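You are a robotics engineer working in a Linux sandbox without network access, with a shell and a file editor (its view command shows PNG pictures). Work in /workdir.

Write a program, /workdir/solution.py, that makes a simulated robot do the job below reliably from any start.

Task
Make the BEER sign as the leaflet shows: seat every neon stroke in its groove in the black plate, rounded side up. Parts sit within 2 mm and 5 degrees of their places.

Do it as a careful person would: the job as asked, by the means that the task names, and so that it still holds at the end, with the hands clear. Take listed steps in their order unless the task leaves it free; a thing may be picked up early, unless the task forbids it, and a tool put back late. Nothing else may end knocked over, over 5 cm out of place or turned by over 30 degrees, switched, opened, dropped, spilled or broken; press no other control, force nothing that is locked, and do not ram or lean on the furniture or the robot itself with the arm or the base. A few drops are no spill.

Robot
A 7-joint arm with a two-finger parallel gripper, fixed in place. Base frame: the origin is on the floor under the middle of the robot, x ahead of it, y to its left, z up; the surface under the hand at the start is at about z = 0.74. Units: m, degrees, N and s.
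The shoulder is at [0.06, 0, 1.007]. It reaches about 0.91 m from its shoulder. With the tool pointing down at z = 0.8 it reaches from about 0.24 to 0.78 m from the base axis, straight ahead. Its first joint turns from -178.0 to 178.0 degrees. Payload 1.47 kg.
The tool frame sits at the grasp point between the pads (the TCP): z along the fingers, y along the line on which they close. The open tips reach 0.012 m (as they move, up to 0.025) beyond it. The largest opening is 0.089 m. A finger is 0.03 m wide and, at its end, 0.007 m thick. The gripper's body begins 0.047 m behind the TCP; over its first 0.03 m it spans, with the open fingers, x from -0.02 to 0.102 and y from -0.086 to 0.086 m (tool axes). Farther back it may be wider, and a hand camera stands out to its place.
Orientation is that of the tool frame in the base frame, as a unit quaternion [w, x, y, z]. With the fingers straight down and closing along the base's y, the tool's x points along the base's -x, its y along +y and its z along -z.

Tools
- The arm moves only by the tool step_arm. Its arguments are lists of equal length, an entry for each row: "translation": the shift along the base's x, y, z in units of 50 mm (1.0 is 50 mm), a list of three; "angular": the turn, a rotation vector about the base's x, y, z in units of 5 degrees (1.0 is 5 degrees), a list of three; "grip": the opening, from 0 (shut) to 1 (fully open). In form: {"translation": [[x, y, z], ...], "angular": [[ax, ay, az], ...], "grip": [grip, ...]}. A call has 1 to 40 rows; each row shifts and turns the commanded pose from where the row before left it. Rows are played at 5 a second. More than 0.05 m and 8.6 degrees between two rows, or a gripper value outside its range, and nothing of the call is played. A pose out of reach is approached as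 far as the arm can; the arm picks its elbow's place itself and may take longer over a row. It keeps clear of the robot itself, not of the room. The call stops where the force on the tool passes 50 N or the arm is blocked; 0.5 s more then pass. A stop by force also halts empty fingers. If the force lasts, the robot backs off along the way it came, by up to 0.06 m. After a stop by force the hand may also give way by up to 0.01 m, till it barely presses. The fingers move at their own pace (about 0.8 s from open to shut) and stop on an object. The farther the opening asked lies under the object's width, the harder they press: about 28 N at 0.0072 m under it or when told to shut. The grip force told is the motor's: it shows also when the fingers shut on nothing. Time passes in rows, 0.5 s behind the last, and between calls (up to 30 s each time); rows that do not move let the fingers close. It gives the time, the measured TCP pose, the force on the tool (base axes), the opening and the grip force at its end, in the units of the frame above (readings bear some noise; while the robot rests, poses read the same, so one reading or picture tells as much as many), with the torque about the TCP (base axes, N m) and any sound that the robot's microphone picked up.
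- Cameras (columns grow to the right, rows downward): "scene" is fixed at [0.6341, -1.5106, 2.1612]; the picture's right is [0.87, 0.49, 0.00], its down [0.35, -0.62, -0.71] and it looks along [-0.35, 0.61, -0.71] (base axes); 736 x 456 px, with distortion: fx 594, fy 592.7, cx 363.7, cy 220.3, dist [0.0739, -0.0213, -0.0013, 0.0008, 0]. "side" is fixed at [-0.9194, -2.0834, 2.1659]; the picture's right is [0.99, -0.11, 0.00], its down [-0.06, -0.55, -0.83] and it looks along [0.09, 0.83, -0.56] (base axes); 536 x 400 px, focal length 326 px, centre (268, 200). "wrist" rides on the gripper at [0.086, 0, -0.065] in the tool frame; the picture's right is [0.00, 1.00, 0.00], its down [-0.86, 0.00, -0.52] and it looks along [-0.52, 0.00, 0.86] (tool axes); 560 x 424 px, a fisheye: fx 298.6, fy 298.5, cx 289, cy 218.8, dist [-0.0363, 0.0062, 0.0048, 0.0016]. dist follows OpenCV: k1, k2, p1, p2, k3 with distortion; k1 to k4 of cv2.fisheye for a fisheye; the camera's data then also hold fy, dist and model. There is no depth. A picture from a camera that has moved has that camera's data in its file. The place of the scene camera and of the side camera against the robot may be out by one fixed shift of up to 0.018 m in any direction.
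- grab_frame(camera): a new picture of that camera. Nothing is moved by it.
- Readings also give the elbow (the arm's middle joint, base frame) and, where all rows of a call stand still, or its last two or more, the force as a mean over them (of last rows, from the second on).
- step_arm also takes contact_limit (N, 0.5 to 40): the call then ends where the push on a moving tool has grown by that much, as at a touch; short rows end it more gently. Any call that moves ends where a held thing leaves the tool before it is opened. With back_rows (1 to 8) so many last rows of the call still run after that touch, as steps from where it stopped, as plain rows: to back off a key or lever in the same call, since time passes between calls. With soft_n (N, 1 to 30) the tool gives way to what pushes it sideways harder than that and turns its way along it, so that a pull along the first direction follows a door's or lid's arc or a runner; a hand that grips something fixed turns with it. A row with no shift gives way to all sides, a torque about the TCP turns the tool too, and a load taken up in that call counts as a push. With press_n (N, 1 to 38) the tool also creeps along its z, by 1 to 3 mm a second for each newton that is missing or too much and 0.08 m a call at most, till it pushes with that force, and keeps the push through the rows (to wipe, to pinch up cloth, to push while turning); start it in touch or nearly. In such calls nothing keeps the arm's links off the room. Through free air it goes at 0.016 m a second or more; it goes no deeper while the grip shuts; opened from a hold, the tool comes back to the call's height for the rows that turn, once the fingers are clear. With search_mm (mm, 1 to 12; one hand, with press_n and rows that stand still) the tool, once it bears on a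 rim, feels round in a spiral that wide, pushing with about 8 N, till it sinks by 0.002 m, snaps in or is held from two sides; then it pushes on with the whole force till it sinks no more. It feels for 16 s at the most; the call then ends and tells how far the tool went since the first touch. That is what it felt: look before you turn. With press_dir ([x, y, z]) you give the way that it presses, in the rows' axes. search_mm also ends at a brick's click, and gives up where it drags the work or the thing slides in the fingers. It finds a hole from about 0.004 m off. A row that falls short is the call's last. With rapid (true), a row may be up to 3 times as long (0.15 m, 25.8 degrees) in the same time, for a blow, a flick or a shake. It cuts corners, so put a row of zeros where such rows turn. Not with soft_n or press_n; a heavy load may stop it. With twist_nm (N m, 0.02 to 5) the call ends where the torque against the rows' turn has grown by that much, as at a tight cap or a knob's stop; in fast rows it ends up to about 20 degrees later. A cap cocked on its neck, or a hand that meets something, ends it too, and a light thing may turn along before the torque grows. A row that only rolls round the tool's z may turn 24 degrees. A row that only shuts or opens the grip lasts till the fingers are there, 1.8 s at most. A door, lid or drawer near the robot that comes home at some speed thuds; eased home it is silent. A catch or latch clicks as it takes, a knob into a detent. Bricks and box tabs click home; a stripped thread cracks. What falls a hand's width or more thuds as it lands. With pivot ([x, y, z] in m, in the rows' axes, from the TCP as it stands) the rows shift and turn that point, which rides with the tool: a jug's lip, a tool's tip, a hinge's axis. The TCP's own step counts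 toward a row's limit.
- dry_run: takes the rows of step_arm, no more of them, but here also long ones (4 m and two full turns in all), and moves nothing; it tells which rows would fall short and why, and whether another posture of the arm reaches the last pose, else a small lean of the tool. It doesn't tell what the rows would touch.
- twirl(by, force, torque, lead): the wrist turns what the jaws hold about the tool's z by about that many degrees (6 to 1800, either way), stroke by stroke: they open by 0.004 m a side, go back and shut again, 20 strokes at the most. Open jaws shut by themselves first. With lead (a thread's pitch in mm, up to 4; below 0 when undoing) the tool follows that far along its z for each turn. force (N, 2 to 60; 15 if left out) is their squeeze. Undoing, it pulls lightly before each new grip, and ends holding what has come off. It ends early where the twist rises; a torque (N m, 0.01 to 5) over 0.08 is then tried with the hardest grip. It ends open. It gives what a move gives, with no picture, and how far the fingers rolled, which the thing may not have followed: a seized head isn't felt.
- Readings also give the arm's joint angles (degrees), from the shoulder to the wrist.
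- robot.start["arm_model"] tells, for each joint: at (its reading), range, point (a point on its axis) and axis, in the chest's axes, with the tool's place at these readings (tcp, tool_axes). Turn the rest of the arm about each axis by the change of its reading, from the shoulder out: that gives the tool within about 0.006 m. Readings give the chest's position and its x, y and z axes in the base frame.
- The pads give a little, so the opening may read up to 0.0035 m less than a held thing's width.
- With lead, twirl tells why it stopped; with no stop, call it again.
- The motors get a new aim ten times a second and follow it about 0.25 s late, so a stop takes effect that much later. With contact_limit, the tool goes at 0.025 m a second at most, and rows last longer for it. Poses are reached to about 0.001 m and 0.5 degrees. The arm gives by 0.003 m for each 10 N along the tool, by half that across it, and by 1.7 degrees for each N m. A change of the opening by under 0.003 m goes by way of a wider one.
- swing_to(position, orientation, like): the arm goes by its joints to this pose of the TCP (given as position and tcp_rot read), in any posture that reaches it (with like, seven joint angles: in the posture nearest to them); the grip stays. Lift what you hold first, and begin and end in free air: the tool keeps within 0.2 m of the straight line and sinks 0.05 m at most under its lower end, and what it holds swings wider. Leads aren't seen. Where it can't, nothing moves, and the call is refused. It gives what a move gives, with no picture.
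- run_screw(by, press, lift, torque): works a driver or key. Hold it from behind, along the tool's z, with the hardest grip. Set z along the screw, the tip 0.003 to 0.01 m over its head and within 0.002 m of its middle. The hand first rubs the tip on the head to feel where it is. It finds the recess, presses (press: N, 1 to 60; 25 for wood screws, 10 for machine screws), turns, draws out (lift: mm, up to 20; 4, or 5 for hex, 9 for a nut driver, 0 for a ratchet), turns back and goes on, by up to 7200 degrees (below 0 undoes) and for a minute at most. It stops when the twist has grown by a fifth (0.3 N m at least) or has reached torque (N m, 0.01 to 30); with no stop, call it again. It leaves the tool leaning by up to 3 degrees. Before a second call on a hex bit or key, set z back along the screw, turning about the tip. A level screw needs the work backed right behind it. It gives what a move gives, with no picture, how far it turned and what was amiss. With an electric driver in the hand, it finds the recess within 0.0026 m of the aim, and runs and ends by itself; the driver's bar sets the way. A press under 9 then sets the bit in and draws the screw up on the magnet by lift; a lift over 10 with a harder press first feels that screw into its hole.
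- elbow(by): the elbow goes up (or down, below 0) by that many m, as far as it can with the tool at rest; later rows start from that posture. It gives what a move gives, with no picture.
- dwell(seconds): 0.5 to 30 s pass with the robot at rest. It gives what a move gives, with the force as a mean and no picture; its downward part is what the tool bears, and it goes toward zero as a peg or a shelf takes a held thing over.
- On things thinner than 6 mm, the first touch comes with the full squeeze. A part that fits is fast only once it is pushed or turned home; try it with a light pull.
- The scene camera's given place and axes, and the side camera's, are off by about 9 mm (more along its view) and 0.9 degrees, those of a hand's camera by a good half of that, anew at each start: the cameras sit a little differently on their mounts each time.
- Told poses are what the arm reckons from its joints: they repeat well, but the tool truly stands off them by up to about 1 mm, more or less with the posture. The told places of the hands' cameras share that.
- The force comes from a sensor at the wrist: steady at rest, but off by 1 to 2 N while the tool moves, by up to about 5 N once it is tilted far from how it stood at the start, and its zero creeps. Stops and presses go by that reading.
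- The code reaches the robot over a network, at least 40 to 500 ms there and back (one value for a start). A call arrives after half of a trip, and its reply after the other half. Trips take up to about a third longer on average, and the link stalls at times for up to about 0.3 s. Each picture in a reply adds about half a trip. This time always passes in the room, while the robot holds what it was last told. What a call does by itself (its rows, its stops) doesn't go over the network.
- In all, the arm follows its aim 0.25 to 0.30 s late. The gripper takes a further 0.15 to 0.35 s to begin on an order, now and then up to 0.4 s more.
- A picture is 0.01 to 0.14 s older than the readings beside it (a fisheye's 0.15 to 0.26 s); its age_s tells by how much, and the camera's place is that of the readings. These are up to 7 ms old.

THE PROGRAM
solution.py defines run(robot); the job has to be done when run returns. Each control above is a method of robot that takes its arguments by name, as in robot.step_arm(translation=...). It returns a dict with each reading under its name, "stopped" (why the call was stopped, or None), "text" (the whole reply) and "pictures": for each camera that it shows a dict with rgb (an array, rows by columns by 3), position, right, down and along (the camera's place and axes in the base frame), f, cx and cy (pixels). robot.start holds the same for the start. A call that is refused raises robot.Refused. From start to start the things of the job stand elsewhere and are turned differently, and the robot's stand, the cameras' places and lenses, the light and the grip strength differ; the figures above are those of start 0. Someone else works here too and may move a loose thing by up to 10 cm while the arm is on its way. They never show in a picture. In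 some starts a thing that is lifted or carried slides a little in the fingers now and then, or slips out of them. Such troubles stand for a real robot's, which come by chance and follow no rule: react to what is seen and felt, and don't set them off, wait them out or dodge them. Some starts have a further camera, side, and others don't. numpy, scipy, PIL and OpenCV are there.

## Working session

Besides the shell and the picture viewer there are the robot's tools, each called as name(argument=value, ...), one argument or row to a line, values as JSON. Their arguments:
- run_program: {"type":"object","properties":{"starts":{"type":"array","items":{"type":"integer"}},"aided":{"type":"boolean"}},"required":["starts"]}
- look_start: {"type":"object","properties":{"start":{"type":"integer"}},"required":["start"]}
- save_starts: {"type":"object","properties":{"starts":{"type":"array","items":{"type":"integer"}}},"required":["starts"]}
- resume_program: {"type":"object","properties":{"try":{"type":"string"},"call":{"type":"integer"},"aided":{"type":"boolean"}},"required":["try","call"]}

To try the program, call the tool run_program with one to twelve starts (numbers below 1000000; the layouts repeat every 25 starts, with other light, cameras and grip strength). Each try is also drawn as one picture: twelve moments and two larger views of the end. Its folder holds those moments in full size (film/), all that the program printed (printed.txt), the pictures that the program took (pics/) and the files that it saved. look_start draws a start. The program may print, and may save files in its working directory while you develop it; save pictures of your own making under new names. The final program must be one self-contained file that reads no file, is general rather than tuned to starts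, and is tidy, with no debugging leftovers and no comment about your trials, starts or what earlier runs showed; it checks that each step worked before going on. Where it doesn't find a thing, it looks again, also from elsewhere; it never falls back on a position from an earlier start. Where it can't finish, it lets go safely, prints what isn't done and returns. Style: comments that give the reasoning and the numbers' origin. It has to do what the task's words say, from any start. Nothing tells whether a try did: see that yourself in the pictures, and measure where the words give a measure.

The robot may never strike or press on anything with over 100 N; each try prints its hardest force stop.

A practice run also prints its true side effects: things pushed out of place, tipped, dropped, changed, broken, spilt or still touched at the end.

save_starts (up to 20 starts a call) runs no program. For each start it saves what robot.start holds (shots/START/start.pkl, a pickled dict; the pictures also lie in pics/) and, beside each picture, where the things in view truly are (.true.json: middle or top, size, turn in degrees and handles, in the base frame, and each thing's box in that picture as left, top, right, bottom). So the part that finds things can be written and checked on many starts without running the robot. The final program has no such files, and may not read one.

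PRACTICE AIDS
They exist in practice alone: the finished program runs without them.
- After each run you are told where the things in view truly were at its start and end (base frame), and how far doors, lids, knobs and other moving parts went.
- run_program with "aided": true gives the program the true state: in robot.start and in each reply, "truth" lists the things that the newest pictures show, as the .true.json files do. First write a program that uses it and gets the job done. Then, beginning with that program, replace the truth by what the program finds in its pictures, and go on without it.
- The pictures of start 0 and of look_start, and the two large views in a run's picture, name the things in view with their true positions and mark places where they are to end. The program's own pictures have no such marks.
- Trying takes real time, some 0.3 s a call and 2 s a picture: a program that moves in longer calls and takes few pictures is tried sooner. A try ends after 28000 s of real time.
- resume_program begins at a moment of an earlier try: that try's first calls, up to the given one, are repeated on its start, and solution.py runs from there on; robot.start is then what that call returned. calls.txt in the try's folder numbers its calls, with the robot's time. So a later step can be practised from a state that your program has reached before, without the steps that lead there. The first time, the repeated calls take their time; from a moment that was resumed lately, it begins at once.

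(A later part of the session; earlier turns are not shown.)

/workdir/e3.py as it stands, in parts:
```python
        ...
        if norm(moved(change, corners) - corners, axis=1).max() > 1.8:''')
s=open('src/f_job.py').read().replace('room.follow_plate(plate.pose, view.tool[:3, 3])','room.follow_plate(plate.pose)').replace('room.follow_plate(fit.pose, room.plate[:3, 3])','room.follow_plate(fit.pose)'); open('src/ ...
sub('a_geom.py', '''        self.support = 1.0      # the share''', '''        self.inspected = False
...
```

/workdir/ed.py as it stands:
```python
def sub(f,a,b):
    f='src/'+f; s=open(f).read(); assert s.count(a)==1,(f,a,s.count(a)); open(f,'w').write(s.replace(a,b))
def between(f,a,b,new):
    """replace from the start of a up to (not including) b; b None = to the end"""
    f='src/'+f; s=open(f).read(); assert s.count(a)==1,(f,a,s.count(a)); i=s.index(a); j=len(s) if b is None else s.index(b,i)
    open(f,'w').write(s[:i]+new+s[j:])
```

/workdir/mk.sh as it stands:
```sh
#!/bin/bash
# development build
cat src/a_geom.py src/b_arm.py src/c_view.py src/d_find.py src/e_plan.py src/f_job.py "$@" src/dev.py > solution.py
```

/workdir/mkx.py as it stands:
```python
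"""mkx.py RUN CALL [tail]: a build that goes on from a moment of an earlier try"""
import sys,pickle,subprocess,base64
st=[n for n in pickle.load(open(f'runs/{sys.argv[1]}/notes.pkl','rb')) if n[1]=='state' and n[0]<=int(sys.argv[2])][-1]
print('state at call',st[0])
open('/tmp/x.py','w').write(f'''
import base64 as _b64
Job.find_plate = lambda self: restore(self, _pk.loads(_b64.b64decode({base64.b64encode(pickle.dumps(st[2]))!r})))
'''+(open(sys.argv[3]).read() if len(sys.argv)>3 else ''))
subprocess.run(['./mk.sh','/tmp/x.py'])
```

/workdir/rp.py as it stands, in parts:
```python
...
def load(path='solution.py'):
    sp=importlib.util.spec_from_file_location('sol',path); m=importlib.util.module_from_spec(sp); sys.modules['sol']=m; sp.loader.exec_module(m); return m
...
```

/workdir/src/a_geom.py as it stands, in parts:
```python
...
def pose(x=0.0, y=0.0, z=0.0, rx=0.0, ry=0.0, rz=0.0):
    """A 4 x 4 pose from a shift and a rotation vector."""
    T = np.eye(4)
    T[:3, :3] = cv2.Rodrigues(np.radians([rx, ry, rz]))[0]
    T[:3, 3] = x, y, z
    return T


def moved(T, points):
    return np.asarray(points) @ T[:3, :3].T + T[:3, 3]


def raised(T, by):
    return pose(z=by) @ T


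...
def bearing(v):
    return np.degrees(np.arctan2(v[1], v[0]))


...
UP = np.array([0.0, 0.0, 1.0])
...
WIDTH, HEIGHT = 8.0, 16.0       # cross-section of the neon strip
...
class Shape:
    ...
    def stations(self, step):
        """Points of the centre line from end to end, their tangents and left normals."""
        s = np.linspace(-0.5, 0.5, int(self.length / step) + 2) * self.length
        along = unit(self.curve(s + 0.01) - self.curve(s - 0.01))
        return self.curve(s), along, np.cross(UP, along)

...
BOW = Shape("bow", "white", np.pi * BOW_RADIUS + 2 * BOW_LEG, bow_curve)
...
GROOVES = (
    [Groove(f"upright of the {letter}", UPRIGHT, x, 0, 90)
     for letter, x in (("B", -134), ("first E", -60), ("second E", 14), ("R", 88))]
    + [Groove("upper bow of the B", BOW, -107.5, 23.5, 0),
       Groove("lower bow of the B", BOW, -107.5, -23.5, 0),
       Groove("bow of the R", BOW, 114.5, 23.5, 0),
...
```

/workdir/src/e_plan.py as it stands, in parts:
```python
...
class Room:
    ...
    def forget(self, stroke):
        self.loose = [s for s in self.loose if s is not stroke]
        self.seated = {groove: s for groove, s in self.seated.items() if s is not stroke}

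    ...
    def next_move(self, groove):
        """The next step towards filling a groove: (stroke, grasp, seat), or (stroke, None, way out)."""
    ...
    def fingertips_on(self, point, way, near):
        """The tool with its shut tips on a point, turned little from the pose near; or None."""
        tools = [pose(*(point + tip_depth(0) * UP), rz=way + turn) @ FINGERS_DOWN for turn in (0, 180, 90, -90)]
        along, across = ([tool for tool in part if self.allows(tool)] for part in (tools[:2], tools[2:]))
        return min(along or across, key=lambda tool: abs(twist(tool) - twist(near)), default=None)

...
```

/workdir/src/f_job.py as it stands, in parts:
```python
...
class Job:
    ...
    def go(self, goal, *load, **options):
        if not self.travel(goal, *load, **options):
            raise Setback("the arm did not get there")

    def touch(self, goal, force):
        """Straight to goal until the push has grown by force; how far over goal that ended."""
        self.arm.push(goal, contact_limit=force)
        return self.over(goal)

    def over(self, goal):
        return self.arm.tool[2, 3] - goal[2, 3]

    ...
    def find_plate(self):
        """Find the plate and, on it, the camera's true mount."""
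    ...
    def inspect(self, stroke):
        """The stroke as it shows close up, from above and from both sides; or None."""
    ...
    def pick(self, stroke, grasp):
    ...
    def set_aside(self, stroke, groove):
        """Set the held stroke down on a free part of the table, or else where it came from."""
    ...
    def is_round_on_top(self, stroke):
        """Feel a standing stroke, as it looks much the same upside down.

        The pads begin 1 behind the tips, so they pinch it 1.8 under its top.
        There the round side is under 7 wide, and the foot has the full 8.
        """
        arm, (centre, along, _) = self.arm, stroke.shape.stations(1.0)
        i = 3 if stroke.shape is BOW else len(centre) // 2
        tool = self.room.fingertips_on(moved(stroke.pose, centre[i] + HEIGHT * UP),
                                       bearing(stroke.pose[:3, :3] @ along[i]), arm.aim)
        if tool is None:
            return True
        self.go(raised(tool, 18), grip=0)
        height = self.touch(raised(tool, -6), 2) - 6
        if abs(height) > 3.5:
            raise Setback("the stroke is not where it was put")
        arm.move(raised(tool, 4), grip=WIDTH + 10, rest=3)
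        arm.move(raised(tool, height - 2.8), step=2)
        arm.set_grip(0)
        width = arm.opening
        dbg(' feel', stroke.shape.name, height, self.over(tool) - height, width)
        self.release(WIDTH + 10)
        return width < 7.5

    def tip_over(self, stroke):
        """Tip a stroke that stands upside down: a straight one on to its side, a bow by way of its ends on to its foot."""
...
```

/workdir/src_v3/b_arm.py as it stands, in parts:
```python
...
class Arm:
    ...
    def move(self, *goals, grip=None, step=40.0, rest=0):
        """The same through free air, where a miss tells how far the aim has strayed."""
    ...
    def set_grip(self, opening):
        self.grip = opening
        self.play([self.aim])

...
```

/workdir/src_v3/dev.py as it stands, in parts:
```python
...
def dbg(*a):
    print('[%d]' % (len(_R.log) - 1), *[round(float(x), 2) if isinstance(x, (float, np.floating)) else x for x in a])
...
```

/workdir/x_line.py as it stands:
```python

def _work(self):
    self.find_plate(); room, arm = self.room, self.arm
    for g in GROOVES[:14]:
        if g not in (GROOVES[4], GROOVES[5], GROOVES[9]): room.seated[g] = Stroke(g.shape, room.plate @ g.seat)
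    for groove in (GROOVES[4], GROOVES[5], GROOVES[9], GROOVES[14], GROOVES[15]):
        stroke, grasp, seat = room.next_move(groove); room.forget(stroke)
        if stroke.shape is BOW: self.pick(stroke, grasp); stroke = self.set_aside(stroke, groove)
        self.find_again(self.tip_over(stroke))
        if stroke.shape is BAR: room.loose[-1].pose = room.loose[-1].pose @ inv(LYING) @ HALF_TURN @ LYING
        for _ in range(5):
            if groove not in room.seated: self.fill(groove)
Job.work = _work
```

resume_program(
  try="020_start12",
  call=43,
  aided=true,
)

```text
start 12: the program ran to its end; ended at 294 s after 93 calls; force stops 0; side effects: none; picture: runs/027_start12/film.png
truly, at the start (base frame, m): white neon upright middle [0.024, 0.426, 0.748], turned -55.0 degrees; white neon upright middle [0.098, 0.491, 0.748], turned 34.0 degrees; white neon upright middle [0.316, 0.688, 0.748], turned -28.0 degrees; white neon upright middle [0.077, 0.536, 0.748], turned -149.0 degrees; white neon bow middle [0.162, 0.648, 0.748], turned -13.0 degrees; white neon bow middle [0.103, 0.807, 0.748], turned 150.0 degrees; white neon bow middle [0.625, 0.262, 0.748], turned 68.0 degrees; short white neon bar middle [0.225, 0.259, 0.748], turned -23.0 degrees; short white neon bar middle [0.394, 0.118, 0.748], turned 48.0 degrees; short white neon bar middle [0.598, 0.162, 0.748], turned 66.0 degrees; short white neon bar middle [0.527, 0.172, 0.748], turned -48.0 degrees; short white neon bar middle [0.742, 0.006, 0.748], turned 152.0 degrees; white neon leg middle [0.699, 0.325, 0.748], turned -99.0 degrees; long blue neon line middle [0.203, 0.527, 0.748], turned 46.0 degrees; long blue neon line middle [0.518, 0.25, 0.748], turned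 -139.0 degrees; orange neon arc middle [-0.011, 0.698, 0.748], turned -164.0 degrees
truly, at the end (base frame, m): white neon upright middle [0.098, 0.491, 0.748], turned 34.0 degrees; white neon upright middle [0.077, 0.536, 0.748], turned -149.0 degrees; white neon bow middle [0.162, 0.648, 0.748], turned -13.0 degrees; white neon bow middle [0.591, 0.244, 0.748], turned 131.0 degrees; short white neon bar middle [0.225, 0.259, 0.748], turned -23.0 degrees; short white neon bar middle [0.394, 0.118, 0.748], turned 48.0 degrees; short white neon bar middle [0.654, 0.19, 0.748], turned -73.0 degrees; short white neon bar middle [0.598, 0.162, 0.748], turned 66.0 degrees; short white neon bar middle [0.527, 0.172, 0.748], turned -48.0 degrees; short white neon bar middle [0.742, 0.006, 0.748], turned 152.0 degrees; white neon leg middle [0.699, 0.325, 0.748], turned -99.0 degrees; long blue neon line middle [0.203, 0.527, 0.748], turned 46.0 degrees; long blue neon line middle [0.518, 0.25, 0.748], turned -139.0 degrees; orange neon arc middle [-0.011, 0.698, 0.748], turned -164.0 degrees; orange neon arc middle [0.65, 0.076, 0.748], turned -132.0 degrees; grooved black plate middle [0.339, 0.382, 0.747], turned -45.0 degrees
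```

```bash
cd /workdir; ./lg 027_start12 | grep -E "takes|stood| at \[.*axis|!!|Stop|feel|nudge" | sed 's/axis.*true/true/' | cut -c1-130 | head -60
```

```text
[24] nudge [-0.87 -1.86]
[31] at [613.13 253.8 748.08] true', [0.612, 0.254, 0.748], -52.0, 180)
[31] upper bow of the B takes bow at [284 103 8] cost 0.0 lean [0 0] w 43.0
[46] feel bow -0.29 -2.7 0.0
[48] upper bow of the B takes bow at [272 104 8] cost 0.0 lean [0 0] w 43.0
Stopped: the stroke did not go in
```

```bash
cd /workdir; ./lg 027_start12 31 56 | cut -c1-200; python3 - <<'E'
import pickle
L=pickle.load(open('runs/027_start12/rec.pkl','rb'))
for i in range(38,50): print(i, L[i][2]['t'], L[i][2]['position'], L[i][2]['tcp_rot'], L[i][2]['grip_width'], L[i][2]['grasp_force'], L[i][2]['ft_force'])
for i in (33,50): print([ (t['centre'],t['yaw'],t['tilt']) for t in L[i][2].get('truth',[]) if 'bow' in t['name']])
E
```

```text
[31] inspect bow [(0.46, 0)]
[31] at [613.13 253.8 748.08] axis [0.61 -0.79 -0] 0.67 0.74 ('true', [0.612, 0.254, 0.748], -52.0, 180)
[31] upper bow of the B takes bow at [284 103 8] cost 0.0 lean [0 0] w 43.0
[33] look [-0.48 -0.11 0.85 -0.06] 0.84 0.44
[36] grip 42.8 43.0 [-0.56 -0.01 0.21 0 0 -0.15]
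[38] aside [272.39 104 8]
[46] feel bow -0.29 -2.7 0.0
[48] upper bow of the B takes bow at [272 104 8] cost 0.0 lean [0 0] w 43.0
[50] look [0.83 5.24 2.56 -0.32] 0.72 0.64
[53] grip 43.1 43.0 [-0.04 0.18 -0.24 -0.15 -0.05 0]
[56] hand [0.74 -0.09 0 0.11] 0.59 0.2 plate 0.92
38 182.1 [0.6127, 0.2553, 0.8008] [0.001, 0.437, 0.9, -0.001] 0.0428 23.9 [0.2, 0.5, 0.1]
39 186.8 [0.6123, 0.2555, 0.7697] [0.001, 0.438, 0.899, -0.002] 0.0428 23.9 [-0.6, -0.3, 0.8]
40 188.2 [0.6124, 0.2556, 0.7696] [0.002, 0.433, 0.901, -0.001] 0.0521 0.1 [-0.1, -0.2, 0.7]
41 189.7 [0.6121, 0.2555, 0.7984] [0.002, 0.434, 0.901, -0.001] 0.0521 0.1 [-0.1, 0.1, 0.3]
42 191.8 [0.6313, 0.2587, 0.7983] [-0.002, 0.436, 0.9, -0.001] 0.0 19.8 [0.0, 0.2, -0.3]
43 195.1 [0.6314, 0.2588, 0.7802] [-0.002, 0.436, 0.9, -0.001] 0.0 19.3 [0.3, -0.1, 0.8]
44 196.7 [0.6313, 0.2589, 0.784] [-0.002, 0.436, 0.9, 0.003] 0.0181 0.0 [0.4, 0.1, 0.3]
45 198.6 [0.6304, 0.2587, 0.7773] [0.003, 0.436, 0.9, 0.002] 0.0181 0.2 [0.1, 0.2, 0.2]
46 200.2 [0.6303, 0.2587, 0.7775] [0.003, 0.436, 0.9, 0.002] 0.0 17.9 [-0.3, 0.1, 0.3]
47 201.8 [0.6304, 0.2588, 0.7774] [0.003, 0.436, 0.9, 0.002] 0.0181 0.1 [0.0, -0.3, 0.4]
48 203.3 [0.6304, 0.259, 0.7982] [0.003, 0.436, 0.9, 0.002] 0.0181 0.0 [-0.3, -0.2, 0.2]
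49 210.3 [0.6113, 0.2562, 0.8148] [-0.002, 0.901, -0.434, 0.0] 0.0521 0.1 [-0.7, -0.2, 0.2]
[([0.162, 0.648, 0.748], -13.0, 0), ([0.103, 0.807, 0.748], 150.0, 0), ([0.612, 0.254, 0.748], -52.0, 180)]
[([0.162, 0.648, 0.748], -13.0, 0), ([0.103, 0.807, 0.748], 150.0, 0), ([0.602, 0.259, 0.748], 131.0, 180)]
```

```bash
cd /workdir; cat > x_feel.py <<'E'
def _work(self):
    self.find_plate(); room, arm = self.room, self.arm
    stroke, grasp, seat = room.next_move(GROOVES[4]); room.forget(stroke)
    self.pick(stroke, grasp); bow = self.set_aside(stroke, GROOVES[4])
    for k in range(3):
        stroke = bow if k == 0 else self.inspect(self.tip_over(bow)) if k == 1 else room.next_move(GROOVES[9])[0]
        centre, along, _ = stroke.shape.stations(1.0); i = 3 if stroke.shape is BOW else len(centre) // 2
        tool = room.fingertips_on(moved(stroke.pose, centre[i] + HEIGHT * UP), bearing(stroke.pose[:3, :3] @ along[i]), arm.aim)
        self.go(raised(tool, 18), grip=0); height = self.touch(raised(tool, -6), 2) - 6; arm.move(raised(tool, 4), grip=18, rest=3); out = []
        for d in (8, 6.5, 5.5, 4.7, 4, 3.3):
            arm.move(raised(tool, height - d + 2), raised(tool, height - d), step=2, grip=18); arm.set_grip(5.5)
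            out.append((round(float(height - self.over(tool)), 1), round(arm.opening, 1), arm.reply['grasp_force'])); arm.set_grip(18)
        dbg('!! F', k, height, out); arm.move(raised(tool, 25))
Job.work = _work
E
python3 mkx.py 020_start12 43 x_feel.py
```

```text
state at call 43
```

resume_program(
  try="020_start12",
  call=43,
  aided=true,
)

```text
start 12: the program ran to its end; ended at 282 s after 97 calls; force stops 0; side effects: none; picture: runs/028_start12/film.png
truly, at the start (base frame, m): white neon upright middle [0.024, 0.426, 0.748], turned -55.0 degrees; white neon upright middle [0.098, 0.491, 0.748], turned 34.0 degrees; white neon upright middle [0.316, 0.688, 0.748], turned -28.0 degrees; white neon upright middle [0.077, 0.536, 0.748], turned -149.0 degrees; white neon bow middle [0.162, 0.648, 0.748], turned -13.0 degrees; white neon bow middle [0.103, 0.807, 0.748], turned 150.0 degrees; white neon bow middle [0.625, 0.262, 0.748], turned 68.0 degrees; short white neon bar middle [0.225, 0.259, 0.748], turned -23.0 degrees; short white neon bar middle [0.394, 0.118, 0.748], turned 48.0 degrees; short white neon bar middle [0.598, 0.162, 0.748], turned 66.0 degrees; short white neon bar middle [0.527, 0.172, 0.748], turned -48.0 degrees; short white neon bar middle [0.742, 0.006, 0.748], turned 152.0 degrees; white neon leg middle [0.699, 0.325, 0.748], turned -99.0 degrees; long blue neon line middle [0.203, 0.527, 0.748], turned 46.0 degrees; long blue neon line middle [0.518, 0.25, 0.748], turned -139.0 degrees; orange neon arc middle [-0.011, 0.698, 0.748], turned -164.0 degrees
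truly, at the end (base frame, m): white neon upright middle [0.316, 0.688, 0.748], turned -28.0 degrees; white neon bow middle [0.162, 0.648, 0.748], turned -13.0 degrees; white neon bow middle [0.103, 0.807, 0.748], turned 150.0 degrees; white neon bow middle [0.613, 0.254, 0.748], turned -52.0 degrees; short white neon bar middle [0.225, 0.259, 0.748], turned -23.0 degrees; short white neon bar middle [0.395, 0.117, 0.748], turned 47.0 degrees; short white neon bar middle [0.598, 0.162, 0.748], turned 66.0 degrees; short white neon bar middle [0.582, 0.128, 0.748], turned -46.0 degrees; short white neon bar middle [0.742, 0.006, 0.748], turned 152.0 degrees; white neon leg middle [0.699, 0.325, 0.748], turned -99.0 degrees; long blue neon line middle [0.203, 0.527, 0.748], turned 46.0 degrees; long blue neon line middle [0.518, 0.25, 0.748], turned -139.0 degrees; orange neon arc middle [-0.011, 0.698, 0.748], turned -164.0 degrees; orange neon arc middle [0.65, 0.076, 0.748], turned -132.0 degrees; grooved black plate middle [0.339, 0.382, 0.747], turned -45.0 degrees
```

```bash
cd /workdir; ./lg 028_start12 | grep -E " at \[.*axis|!!|Stop|feel|nudge" | sed 's/axis.*true/true/' | cut -c1-230 | head -20
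```

```text
[31] !! F 0 -0.29 [(8.2, 8.0, 4.3), (6.2, 8.0, 5.0), (4.9, 8.0, 4.3), (4.0, 6.8, 3.7), (3.6, 6.5, 2.6), (2.7, 6.5, 0.2)]
[46] nudge [-1.21 -0.79]
[53] at [613.38 253.5 748.08] true', [0.612, 0.254, 0.748], -52.0, 180)
[74] !! F 1 -0.55 [(7.7, 8.0, 4.1), (6.4, 8.0, 4.4), (5.3, 8.0, 5.5), (5.1, 8.0, 5.5), (3.8, 8.0, 5.2), (3.2, 8.0, 5.4)]
[96] !! F 2 -0.36 [(8.1, 8.0, 3.8), (6.0, 8.0, 5.0), (5.4, 8.0, 5.2), (5.1, 8.0, 4.9), (3.7, 6.8, 3.0), (3.7, 6.5, 2.9)]
```

```bash
cd /workdir; python3 - <<'E'
from ed import *
between('f_job.py','        The pads begin 1 behind','        """\n        arm, (centre','''        With the tips 3 to 4 under its top, a light pinch reads under 7 on the round side and the
        full 8 on the foot. Any deeper, both read 8; any higher or harder, the pads slide off.
''')
sub('f_job.py','''        arm.move(raised(tool, height - 2.8), step=2)
        arm.set_grip(0)
''','''        pinch = raised(tool, height - 3.55)
        for _ in range(8):
            arm.move(raised(pinch, 2), pinch, step=2)
            if abs(self.over(pinch)) < 0.42:
                break
        arm.set_grip(WIDTH - 2.5)
''')
E
python3 mkx.py 020_start12 43 x_line.py
```

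```text
state at call 43
```

resume_program(
  try="020_start12",
  call=43,
  aided=true,
)

```text
start 12: the program ran to its end; ended at 856 s after 315 calls; force stops 0; side effects: none; picture: runs/029_start12/film.png
truly, at the start (base frame, m): white neon upright middle [0.024, 0.426, 0.748], turned -55.0 degrees; white neon upright middle [0.098, 0.491, 0.748], turned 34.0 degrees; white neon upright middle [0.316, 0.688, 0.748], turned -28.0 degrees; white neon upright middle [0.077, 0.536, 0.748], turned -149.0 degrees; white neon bow middle [0.162, 0.648, 0.748], turned -13.0 degrees; white neon bow middle [0.103, 0.807, 0.748], turned 150.0 degrees; white neon bow middle [0.625, 0.262, 0.748], turned 68.0 degrees; short white neon bar middle [0.225, 0.259, 0.748], turned -23.0 degrees; short white neon bar middle [0.394, 0.118, 0.748], turned 48.0 degrees; short white neon bar middle [0.598, 0.162, 0.748], turned 66.0 degrees; short white neon bar middle [0.527, 0.172, 0.748], turned -48.0 degrees; short white neon bar middle [0.742, 0.006, 0.748], turned 152.0 degrees; white neon leg middle [0.699, 0.325, 0.748], turned -99.0 degrees; long blue neon line middle [0.203, 0.527, 0.748], turned 46.0 degrees; long blue neon line middle [0.518, 0.25, 0.748], turned -139.0 degrees; orange neon arc middle [-0.011, 0.698, 0.748], turned -164.0 degrees
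truly, at the end (base frame, m): white neon upright middle [0.316, 0.688, 0.748], turned -28.0 degrees; white neon bow middle [0.103, 0.807, 0.748], turned 150.0 degrees; white neon bow middle [0.281, 0.474, 0.755], turned -45.0 degrees; short white neon bar middle [0.225, 0.259, 0.748], turned -23.0 degrees; short white neon bar middle [0.403, 0.11, 0.744], turned 48.0 degrees; short white neon bar middle [0.654, 0.19, 0.748], turned -73.0 degrees; short white neon bar middle [0.598, 0.162, 0.748], turned 66.0 degrees; short white neon bar middle [0.527, 0.172, 0.748], turned -48.0 degrees; short white neon bar middle [0.742, 0.006, 0.748], turned 152.0 degrees; white neon leg middle [0.699, 0.325, 0.748], turned -99.0 degrees; long blue neon line middle [0.159, 0.472, 0.748], turned 46.0 degrees; long blue neon line middle [0.518, 0.25, 0.748], turned -139.0 degrees; orange neon arc middle [-0.011, 0.698, 0.748], turned -164.0 degrees; orange neon arc middle [0.65, 0.076, 0.748], turned -132.0 degrees; grooved black plate middle [0.339, 0.382, 0.747], turned -45.0 degrees
```

```bash
cd /workdir; ./lg 029_start12 | grep -E "takes|stood| at \[.*axis|!!|Stop|feel|nudge" | sed 's/at .*axis.*true/true/; s/\] .* takes/]/' | cut -c1-100 | head -60
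```

```text
[24] nudge [-0.21 -1.09]
[31] true', [0.613, 0.253, 0.748], -52.0, 180)
[31] bow at [285 102 8] cost 0.0 lean [0 0] w 43.0
[48] feel bow -0.39 -3.5 8.0
[64] nudge [-0.32 0.42]
[71] true', [0.613, 0.254, 0.748], -52.0, 0)
[71] bow at [285 103 8] cost 0.0 lean [0 -0] w 43.0
[86] feel bow -0.39 -2.9 6.1
[88] bow at [272 104 8] cost 0.0 lean [0 0] w 43.0
[141] nudge [1.06 0.28]
[148] true', [0.193, 0.599, 0.748], 167.0, 180)
[148] bow at [-258 49 8] cost 1.0 lean [5 21] w 8.0
[164] feel bow -0.09 -3.5 8.0
[180] nudge [-1.18 0.84]
[187] true', [0.198, 0.607, 0.748], 122.0, 0)
[187] bow at [-260 59 8] cost 1.0 lean [19 12] w 8.0
[202] feel bow -0.09 -3.4 9.7
[218] nudge [0.45 0.93]
[225] true', [0.193, 0.599, 0.748], 167.0, 180)
[225] bow at [-258 49 8] cost 1.0 lean [5 21] w 8.0
[240] feel bow -0.08 -3.2 8.0
[256] nudge [0.68 0.53]
[263] true', [0.195, 0.588, 0.748], 47.0, 0)
[263] bow at [-248 45 8] cost 1.0 lean [16 -15] w 8.0
[278] feel bow -0.28 -2.0 4.7
[280] bow at [-248 32 8] cost 1.0 lean [-5 -21] w 8.0
[308] nudge [-0.56 -1.27]
[315] true', [0.403, 0.11, 0.744], 48.0, 90)
[9999] !! CRASH Traceback (most recent call last):
[9999] !! File "solution.py", line 1843, in run
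[9999] !! try: _run(r)
[9999] !! ~~~~^^^
[9999] !! File "solution.py", line 1795, in run
[9999] !! job.work()
[9999] !! ~~~~~~~~^^
[9999] !! File "solution.py", line 1816, in _work
[9999] !! if groove not in room.seated: self.fill(groove)
[9999] !! ~~~~~~~~~^^^^^^^^
[9999] !! File "solution.py", line 1731, in fill
[9999] !! stroke, grasp, seat = room.next_move(groove)
[9999] !! ~~~~~~~~~~~~~~^^^^^^^^
[9999] !! File "solution.py", line 1239, in next_move
[9999] !! plans = {stroke: found for stroke in strokes if (found := plan(stroke))}
[9999] !! ~~~~^^^^^^^^
[9999] !! File "solution.py", line 1233, in plan
[9999] !! return self.best_grasp(stroke, self.groove_for(stroke, groove), self.others(stroke))
[9999] !! ~~~~~~~~~~~~~~~^^^^^^^^^^^^^^^^^^^^^^^^^^^^^^^^^^^^^^^^^^^^^^^^^^^^^^^^^^^^^^
[9999] !! File "solution.py", line 1160, in best_grasp
[9999] !! for grasp in grasps(stroke.shape, stroke.lying):
[9999] !! ~~~~~~^^^^^^^^^^^^^^^^^^^^^^^^^^^^
[9999] !! File "solution.py", line 1038, in grasps
[9999] !! ways += seats * [Grasp(site, width, cost, True, tips=2.0 if lying else TIP_HEIGHT)]
[9999] !! ~~~~~~^~~~~~~~~~~~~~~~~~~~~~~~~~~~~~~~~~~~~~~~~~~~~~~~~~~~~~~~~~~~~~~~~~~~~
[9999] !! TypeError: can't multiply sequence by non-int of type 'numpy.bool'
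[9999] !! 
```

```bash
cd /workdir && ls && wc -l src/*.py && cat mk.sh && cat src/a_geom.py src/b_arm.py
```

```text
base.py
cal.py
cal0.pkl
e1.py
e2.py
e3.py
ed.py
lg
mk.sh
mkx.py
odd
odd2
pics
rp.py
runs
shots
show.py
solution.py
src
src_v1
src_v2
src_v3
start0
t1.py
t10.py
t11.py
t12.py
t13.py
t14.py
t15.py
t16.py
t17.py
t18.py
t19.py
t2.py
t20.py
t21.py
t22.py
t23.py
t24.py
t25.py
t3.py
t4.py
t5.py
t6.py
t7.py
t8.py
t9.py
v
x_bow.py
x_drop.py
x_feel.py
x_line.py
x_right.py
x_right2.py
x_right3.py
x_right4.py
x_right5.py
  222 src/a_geom.py
  147 src/b_arm.py
  303 src/c_view.py
  274 src/d_find.py
   51 src/dev.py
  344 src/e_plan.py
  511 src/f_job.py
   24 src/x1.py
 1876 total
#!/bin/bash
# development build
cat src/a_geom.py src/b_arm.py src/c_view.py src/d_find.py src/e_plan.py src/f_job.py "$@" src/dev.py > solution.py
from functools import lru_cache
from itertools import product

import cv2
import numpy as np
from scipy.spatial import cKDTree
from scipy.spatial.transform import Rotation

inv = np.linalg.inv
norm = np.linalg.norm


# ---------------------------------------------------------------------------
# Poses
# ---------------------------------------------------------------------------

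def pose(x=0.0, y=0.0, z=0.0, rx=0.0, ry=0.0, rz=0.0):
    """A 4 x 4 pose from a shift and a rotation vector."""
    T = np.eye(4)
    T[:3, :3] = cv2.Rodrigues(np.radians([rx, ry, rz]))[0]
    T[:3, 3] = x, y, z
    return T


def moved(T, points):
    return np.asarray(points) @ T[:3, :3].T + T[:3, 3]


def raised(T, by):
    return pose(z=by) @ T


def rotvec(T):
    return Rotation.from_matrix(T[:3, :3]).as_rotvec(degrees=True)


def bearing(v):
    return np.degrees(np.arctan2(v[1], v[0]))


def heading(angle):
    return np.array([np.cos(np.radians(angle)), np.sin(np.radians(angle)), 0.0])


def wrap(angle):
    return (angle + 180.0) % 360.0 - 180.0


def unit(v):
    return v / np.maximum(norm(v, axis=-1, keepdims=True), 1e-9)


UP = np.array([0.0, 0.0, 1.0])
FINGERS_DOWN = pose(rx=180)
HALF_TURN = pose(rz=180)


# ---------------------------------------------------------------------------
# The kit: sizes as measured on the strokes and the plate
# ---------------------------------------------------------------------------

WIDTH, HEIGHT = 8.0, 16.0       # cross-section of the neon strip
PLATE_TOP = 12.0                # over the table: 2 of mat and 10 of plate
GROOVE_DEPTH = 5.0
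WALL_SEEN = 4.5                 # the dark band that a groove's wall shows

# Cross-section (sideways, up): a foot with a 1 mm lead-in, flat flanks, a round top.
PROFILE = np.array([(3.0, 0.0), (4.0, 1.0), (4.0, 4.5), (4.0, 8.0)]
                   + [(4 * np.cos(a), 12 + 4 * np.sin(a)) for a in np.linspace(0, np.pi, 11)]
                   + [(-4.0, 8.0), (-4.0, 4.5), (-4.0, 1.0), (-3.0, 0.0), (-1.0, 0.0), (1.0, 0.0)])


class Shape:
    """One kind of stroke: PROFILE swept along a centre line in the plane z = 0."""

    def __init__(self, name, colour, length, curve=None):
        self.name, self.colour, self.length = name, colour, length
        self.straight = curve is None
        self.curve = curve or (lambda s: np.c_[s, 0 * s, 0 * s])
        self.line = self.stations(0.5)[0]
        self.middle = self.line.mean(0)
        self.tree = cKDTree(self.line[:, :2])

    def stations(self, step):
        """Points of the centre line from end to end, their tangents and left normals."""
        s = np.linspace(-0.5, 0.5, int(self.length / step) + 2) * self.length
        along = unit(self.curve(s + 0.01) - self.curve(s - 0.01))
        return self.curve(s), along, np.cross(UP, along)

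    def skin(self, step):
        """Surface points, one ring of PROFILE for each station."""
        centre, _, left = self.stations(step)
        return centre[:, None] + left[:, None] * PROFILE[:, :1] + UP * PROFILE[:, 1:]

    def contains(self, points):
        side, index = self.tree.query(points[..., :2], distance_upper_bound=WIDTH)
        z = points[..., 2]
        return ((np.hypot(side, np.maximum(z - 12, 0)) < 3.7) & (z > 0.5)
                & (index > 0) & (index < len(self.line) - 1))


BOW_RADIUS, BOW_LEG, ARC_RADIUS = 17.5, 19.0, 128.0
BOW_WIDTH = 2 * BOW_RADIUS + WIDTH


def bow_curve(s):
    """A U about the centre of its bend, open towards -x."""
    a = np.clip(s / BOW_RADIUS, -np.pi / 2, np.pi / 2)
    return np.c_[BOW_RADIUS * np.cos(a) - abs(s - a * BOW_RADIUS), BOW_RADIUS * np.sin(a), 0 * s]


def arc_curve(s):
    """An arc through the origin that bulges towards +y."""
    return ARC_RADIUS * np.c_[np.sin(s / ARC_RADIUS), np.cos(s / ARC_RADIUS) - 1, 0 * s]


UPRIGHT = Shape("upright", "white", 90.0)
BOW = Shape("bow", "white", np.pi * BOW_RADIUS + 2 * BOW_LEG, bow_curve)
LEG = Shape("leg", "white", 50.0)
BAR = Shape("bar", "white", 38.5)
LINE = Shape("line", "blue", 280.0)
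ARC = Shape("arc", "orange", 219.0, arc_curve)
SHAPES = (UPRIGHT, BOW, LEG, BAR, LINE, ARC)


# A straight stroke on its side, in a level frame on the ground under its middle: round side to -y.
LYING = pose(0, HEIGHT / 2, WIDTH / 2, rx=90)


class Stroke:
    """One stroke and its pose."""

    def __init__(self, shape, place):
        self.shape, self.pose = shape, place
        self.inspected = False
        self.support = 1.0      # the share of its outline that can be made out where it is

    @property
    def lying(self):
        return self.pose[2, 2] < 0.5

    @property
    def posture(self):
        """Its pose in a frame on the ground under its middle."""
        return LYING if self.lying else pose(*-self.shape.middle)

    @property
    def middle(self):
        return moved(self.pose, self.shape.middle + HEIGHT / 2 * UP)

    @property
    def core(self):
        """Points from which the stroke's surface is about half its width away."""
        return moved(self.pose, np.vstack([self.shape.line[6:-6:2] + z * UP for z in (4, 8, 12)]))

    @property
    def bottom(self):
        return self.core[:, 2].min() - WIDTH / 2

    def pieces(self):
        """The stroke as a row of convex sets of points."""
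        rings = moved(self.pose, self.shape.skin(8.0))
        return np.concatenate([rings[:-1], rings[1:]], 1)


class Groove:
    """Where a stroke belongs. Plate frame: on its top face, x along the word, y up the letters."""

    def __init__(self, name, shape, x, y, turn):
        self.name, self.shape = name, shape
        self.seat = pose(x, y, -GROOVE_DEPTH, rz=turn)


# In the order of the leaflet's steps 2 to 6.
GROOVES = (
    [Groove(f"upright of the {letter}", UPRIGHT, x, 0, 90)
     for letter, x in (("B", -134), ("first E", -60), ("second E", 14), ("R", 88))]
    + [Groove("upper bow of the B", BOW, -107.5, 23.5, 0),
       Groove("lower bow of the B", BOW, -107.5, -23.5, 0),
       Groove("bow of the R", BOW, 114.5, 23.5, 0),
       Groove("leg of the R", LEG, 119, -25, -56)]
    + [Groove(f"{row} bar of the {letter}", BAR, x, y, 0)
       for letter, x in (("first E", -33.25), ("second E", 40.75))
       for row, y in (("top", 41), ("middle", 0), ("bottom", -41))]
    + [Groove("upper blue line", LINE, 0, 69, 0), Groove("lower blue line", LINE, 0, -69, 0),
       Groove("upper orange arc", ARC, 0, ARC_RADIUS, 0),
       Groove("lower orange arc", ARC, 0, -ARC_RADIUS, 180)])


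def plate_distance(points):
    """How far points lie outside the plate: a 320 x 170 board across a disc of radius 143."""
    x, y = abs(points[..., 0]), abs(points[..., 1])
    return np.minimum(np.maximum(x - 160, y - 85), np.hypot(x, y) - 143)


def plate_rims():
    """Points on the plate's outline and on the grooves' rims, and the way each wall faces."""
    points, faces = [], []
    for side in (-1, 1):
        rim = [((160, y, 0), (1, 0, 0)) for y in range(-65, 66, 5)]
        rim += [((k * x, 85, 0), (0, 1, 0)) for x in range(122, 143, 5) for k in (-1, 1)]
        rim += [(143 * heading(a), heading(a)) for a in np.linspace(40, 140, 40)]
        points.append(side * np.array([r[0] for r in rim]))
        faces.append(side * np.array([r[1] for r in rim]))
    outline = sum(map(len, points))
    for groove in GROOVES:
        centre, along, left = groove.shape.stations(4.0)
        inner, across = slice(1, -1), np.array([[-2.0], [0.0], [2.0]])
        # A groove leaves 0.3 beside its stroke and 0.6 at each end.
        rim = [centre[inner] + 4.3 * left[inner], centre[inner] - 4.3 * left[inner],
               centre[0] - 0.6 * along[0] + across * left[0],
               centre[-1] + 0.6 * along[-1] + across * left[-1]]
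        face = [-left[inner], left[inner], [along[0]] * 3, [-along[-1]] * 3]
        points.append(moved(raised(groove.seat, GROOVE_DEPTH), np.vstack(rim)))
        faces.append(np.vstack(face) @ groove.seat[:3, :3].T)
    points = np.vstack(points)
    return points, np.vstack(faces), np.arange(len(points)) < outline


RIMS, RIM_FACES, RIM_IS_OUTLINE = plate_rims()


# ---------------------------------------------------------------------------
# The arm
# ---------------------------------------------------------------------------

SHOULDER = np.array([60.0, 0.0, 1007.0])
FULL_OPENING = 88.7
NOMINAL_CAMERA = np.array([86.3, 0.0, -64.8])     # its told place in the tool frame


def tip_depth(opening):
    """How far the tips reach beyond the TCP: they ride on 55 mm links, 12 open and 25 at most."""
    return np.sqrt(55.0 ** 2 - (opening / 2 - 8.9) ** 2) - 30.1


def split(tool):
    """A tool pose as the bearing of its x axis and a lean (a level rotation vector) after that."""
    axis = np.cross(-UP, tool[:3, 2])
    lean = unit(axis) * np.degrees(np.arctan2(norm(axis), -tool[2, 2]))
    return bearing((pose(0, 0, 0, *-lean) @ tool)[:3, 0]), lean


def twist(tool):
    """About what the last joint reads at this pose: 0 with the camera on the far side."""
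    return wrap(bearing(tool[:3, 3] - SHOULDER) - split(tool)[0])


def spare_reach(tool):
    """By how much the pose lies inside the arm's reach.

    From the arm model: the sixth joint is 247 behind the TCP and 76 off the tool's axis,
    and the two long links add up to 649. Folded up, the hand stays 180 from the shoulder.
    """
    wrist = tool[:3, 3] - 247 * tool[:3, 2] - SHOULDER
    along = wrist @ tool[:3, 2]
    across = np.sqrt(max(wrist @ wrist - along ** 2, 0.0))
    return min(649 - np.hypot(along, across - 76), norm(wrist[:2]) - 170)


def facing(way):
    return pose(*(SHOULDER + 330 * heading(way)), rz=way) @ FINGERS_DOWN


class Setback(Exception):
    """A step did not have its effect."""


class Arm:
    """Moves the tool to poses in the base frame and keeps the last readings."""

    def __init__(self, robot):
        self.robot = robot
        self.read(robot.start)
        self.aim = self.tool.copy()     # the commanded pose, from which rows count
        self.grip = self.opening
        self.holding = False

    def read(self, reply):
        self.reply = reply
        self.tool = pose(*1000 * np.array(reply["position"]))
        self.tool[:3, :3] = Rotation.from_quat(np.roll(reply["tcp_rot"], -1)).as_matrix()
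        self.opening = 1000 * reply["grip_width"]
        self.force = np.array(reply.get("mean force", reply["ft_force"]))

    def path(self, goal, step=40.0, start=None):
        """Poses on the straight way to goal, turning so that the last joint stays in range."""
        if start is None:
            start, joint = self.aim, self.reply["joint angles"][6]
            twist0 = joint + wrap(twist(start) - joint)
        else:
            twist0 = twist(start)
        (_, lean0), (_, lean1) = split(start), split(goal)
        p0, p1 = start[:3, 3] - SHOULDER, goal[:3, 3] - SHOULDER
        yaw0, yaw1 = bearing(p0) - twist0, bearing(p1) - twist(goal)
        turn = np.hypot(yaw1 - yaw0, norm(lean1 - lean0))
        count = int(max(norm(p1 - p0) / step, turn / 6.5)) + 1
        nearest = min(norm(p0[:2]), norm(p1[:2]), 260.0)    # bend round the robot's own base
        poses = []
        for f in np.arange(1, count + 1) / count:
            p = p0 + f * (p1 - p0)
            p[:2] *= max(1.0, nearest / norm(p[:2]))
            poses.append(pose(*(SHOULDER + p), *(lean0 + f * (lean1 - lean0)))
                         @ pose(rz=yaw0 + f * (yaw1 - yaw0)) @ FINGERS_DOWN)
        return poses

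    def play(self, poses, **options):
        """Send poses as rows. False if the arm stopped or fell short on the way."""
        rows = []
        for before, after in zip([self.aim] + poses, poses):
            shift, turn = after[:3, 3] - before[:3, 3], rotvec(after @ inv(before))
            parts = int(max(norm(shift) / 48, norm(turn) / 8.3)) + 1    # the limits of one row
            rows += [((shift / parts / 50).tolist(), (turn / parts / 5).tolist())] * parts
        for first in range(0, len(rows), 40):
            shifts, turns = zip(*rows[first:first + 40])
            grip = [float(np.clip(self.grip / FULL_OPENING, 0, 1))] * len(shifts)
            self.read(self.robot.step_arm(translation=list(shifts), angular=list(turns),
                                          grip=grip, **options))
            stopped = self.reply["stopped"] or "out of reach" in self.reply["text"]
            slipped = self.holding and (self.opening < 4 or "left the tool" in self.reply["text"])
            if stopped or slipped:
                self.aim = self.tool.copy()
                if slipped:
                    self.holding = False
                    raise Setback("the stroke slipped out of the fingers")
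                return False
        self.aim = poses[-1].copy()
        return True

    def push(self, *goals, step=2.0, rest=0, **options):
        """Aim at each goal in turn, then rest for so many rows. In touch, 1 of miss makes about 3 N."""
        poses = self.path(goals[0], step)
        for goal in goals[1:]:
            poses += self.path(goal, step, poses[-1])
        return self.play(poses + poses[-1:] * rest, **options)

    def move(self, *goals, grip=None, step=40.0, rest=0):
        """The same through free air, where a miss tells how far the aim has strayed."""
        if grip is not None:
            self.grip = grip
        arrived = self.push(*goals, step=step, rest=rest)
        # Half of a miss is taken for a lasting offset, the rest for the joints' friction.
        miss = np.r_[self.tool[:3, 3] - self.aim[:3, 3], rotvec(self.tool @ inv(self.aim))] / 2
        self.aim[:3, :3] = pose(*miss)[:3, :3] @ self.aim[:3, :3]
        self.aim[:3, 3] += miss[:3]
        return arrived

        self.grip = opening
        self.play([self.aim])

    def wound_up(self):
        """Whether the elbow, which the arm places by itself, has strayed far to one side."""
        joints = self.reply["joint angles"]
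        return abs(joints[0] - bearing(self.tool[:3, 3] - SHOULDER)) > 60 or abs(joints[2]) > 80

    def face(self, way):
        """Hold the hand high in free air on this bearing, with the elbow straight above the arm."""
        goal = facing(way)
        try:
            self.read(self.robot.swing_to(
                position=(goal[:3, 3] / 1000).tolist(),
                orientation=np.roll(Rotation.from_matrix(goal[:3, :3]).as_quat(), 1).tolist(),
                like=[float(way), 0, 0, 120, 0, 60, 0]))
            self.aim = self.tool.copy()
        except self.robot.Refused:
            self.move(goal, rest=2)
```

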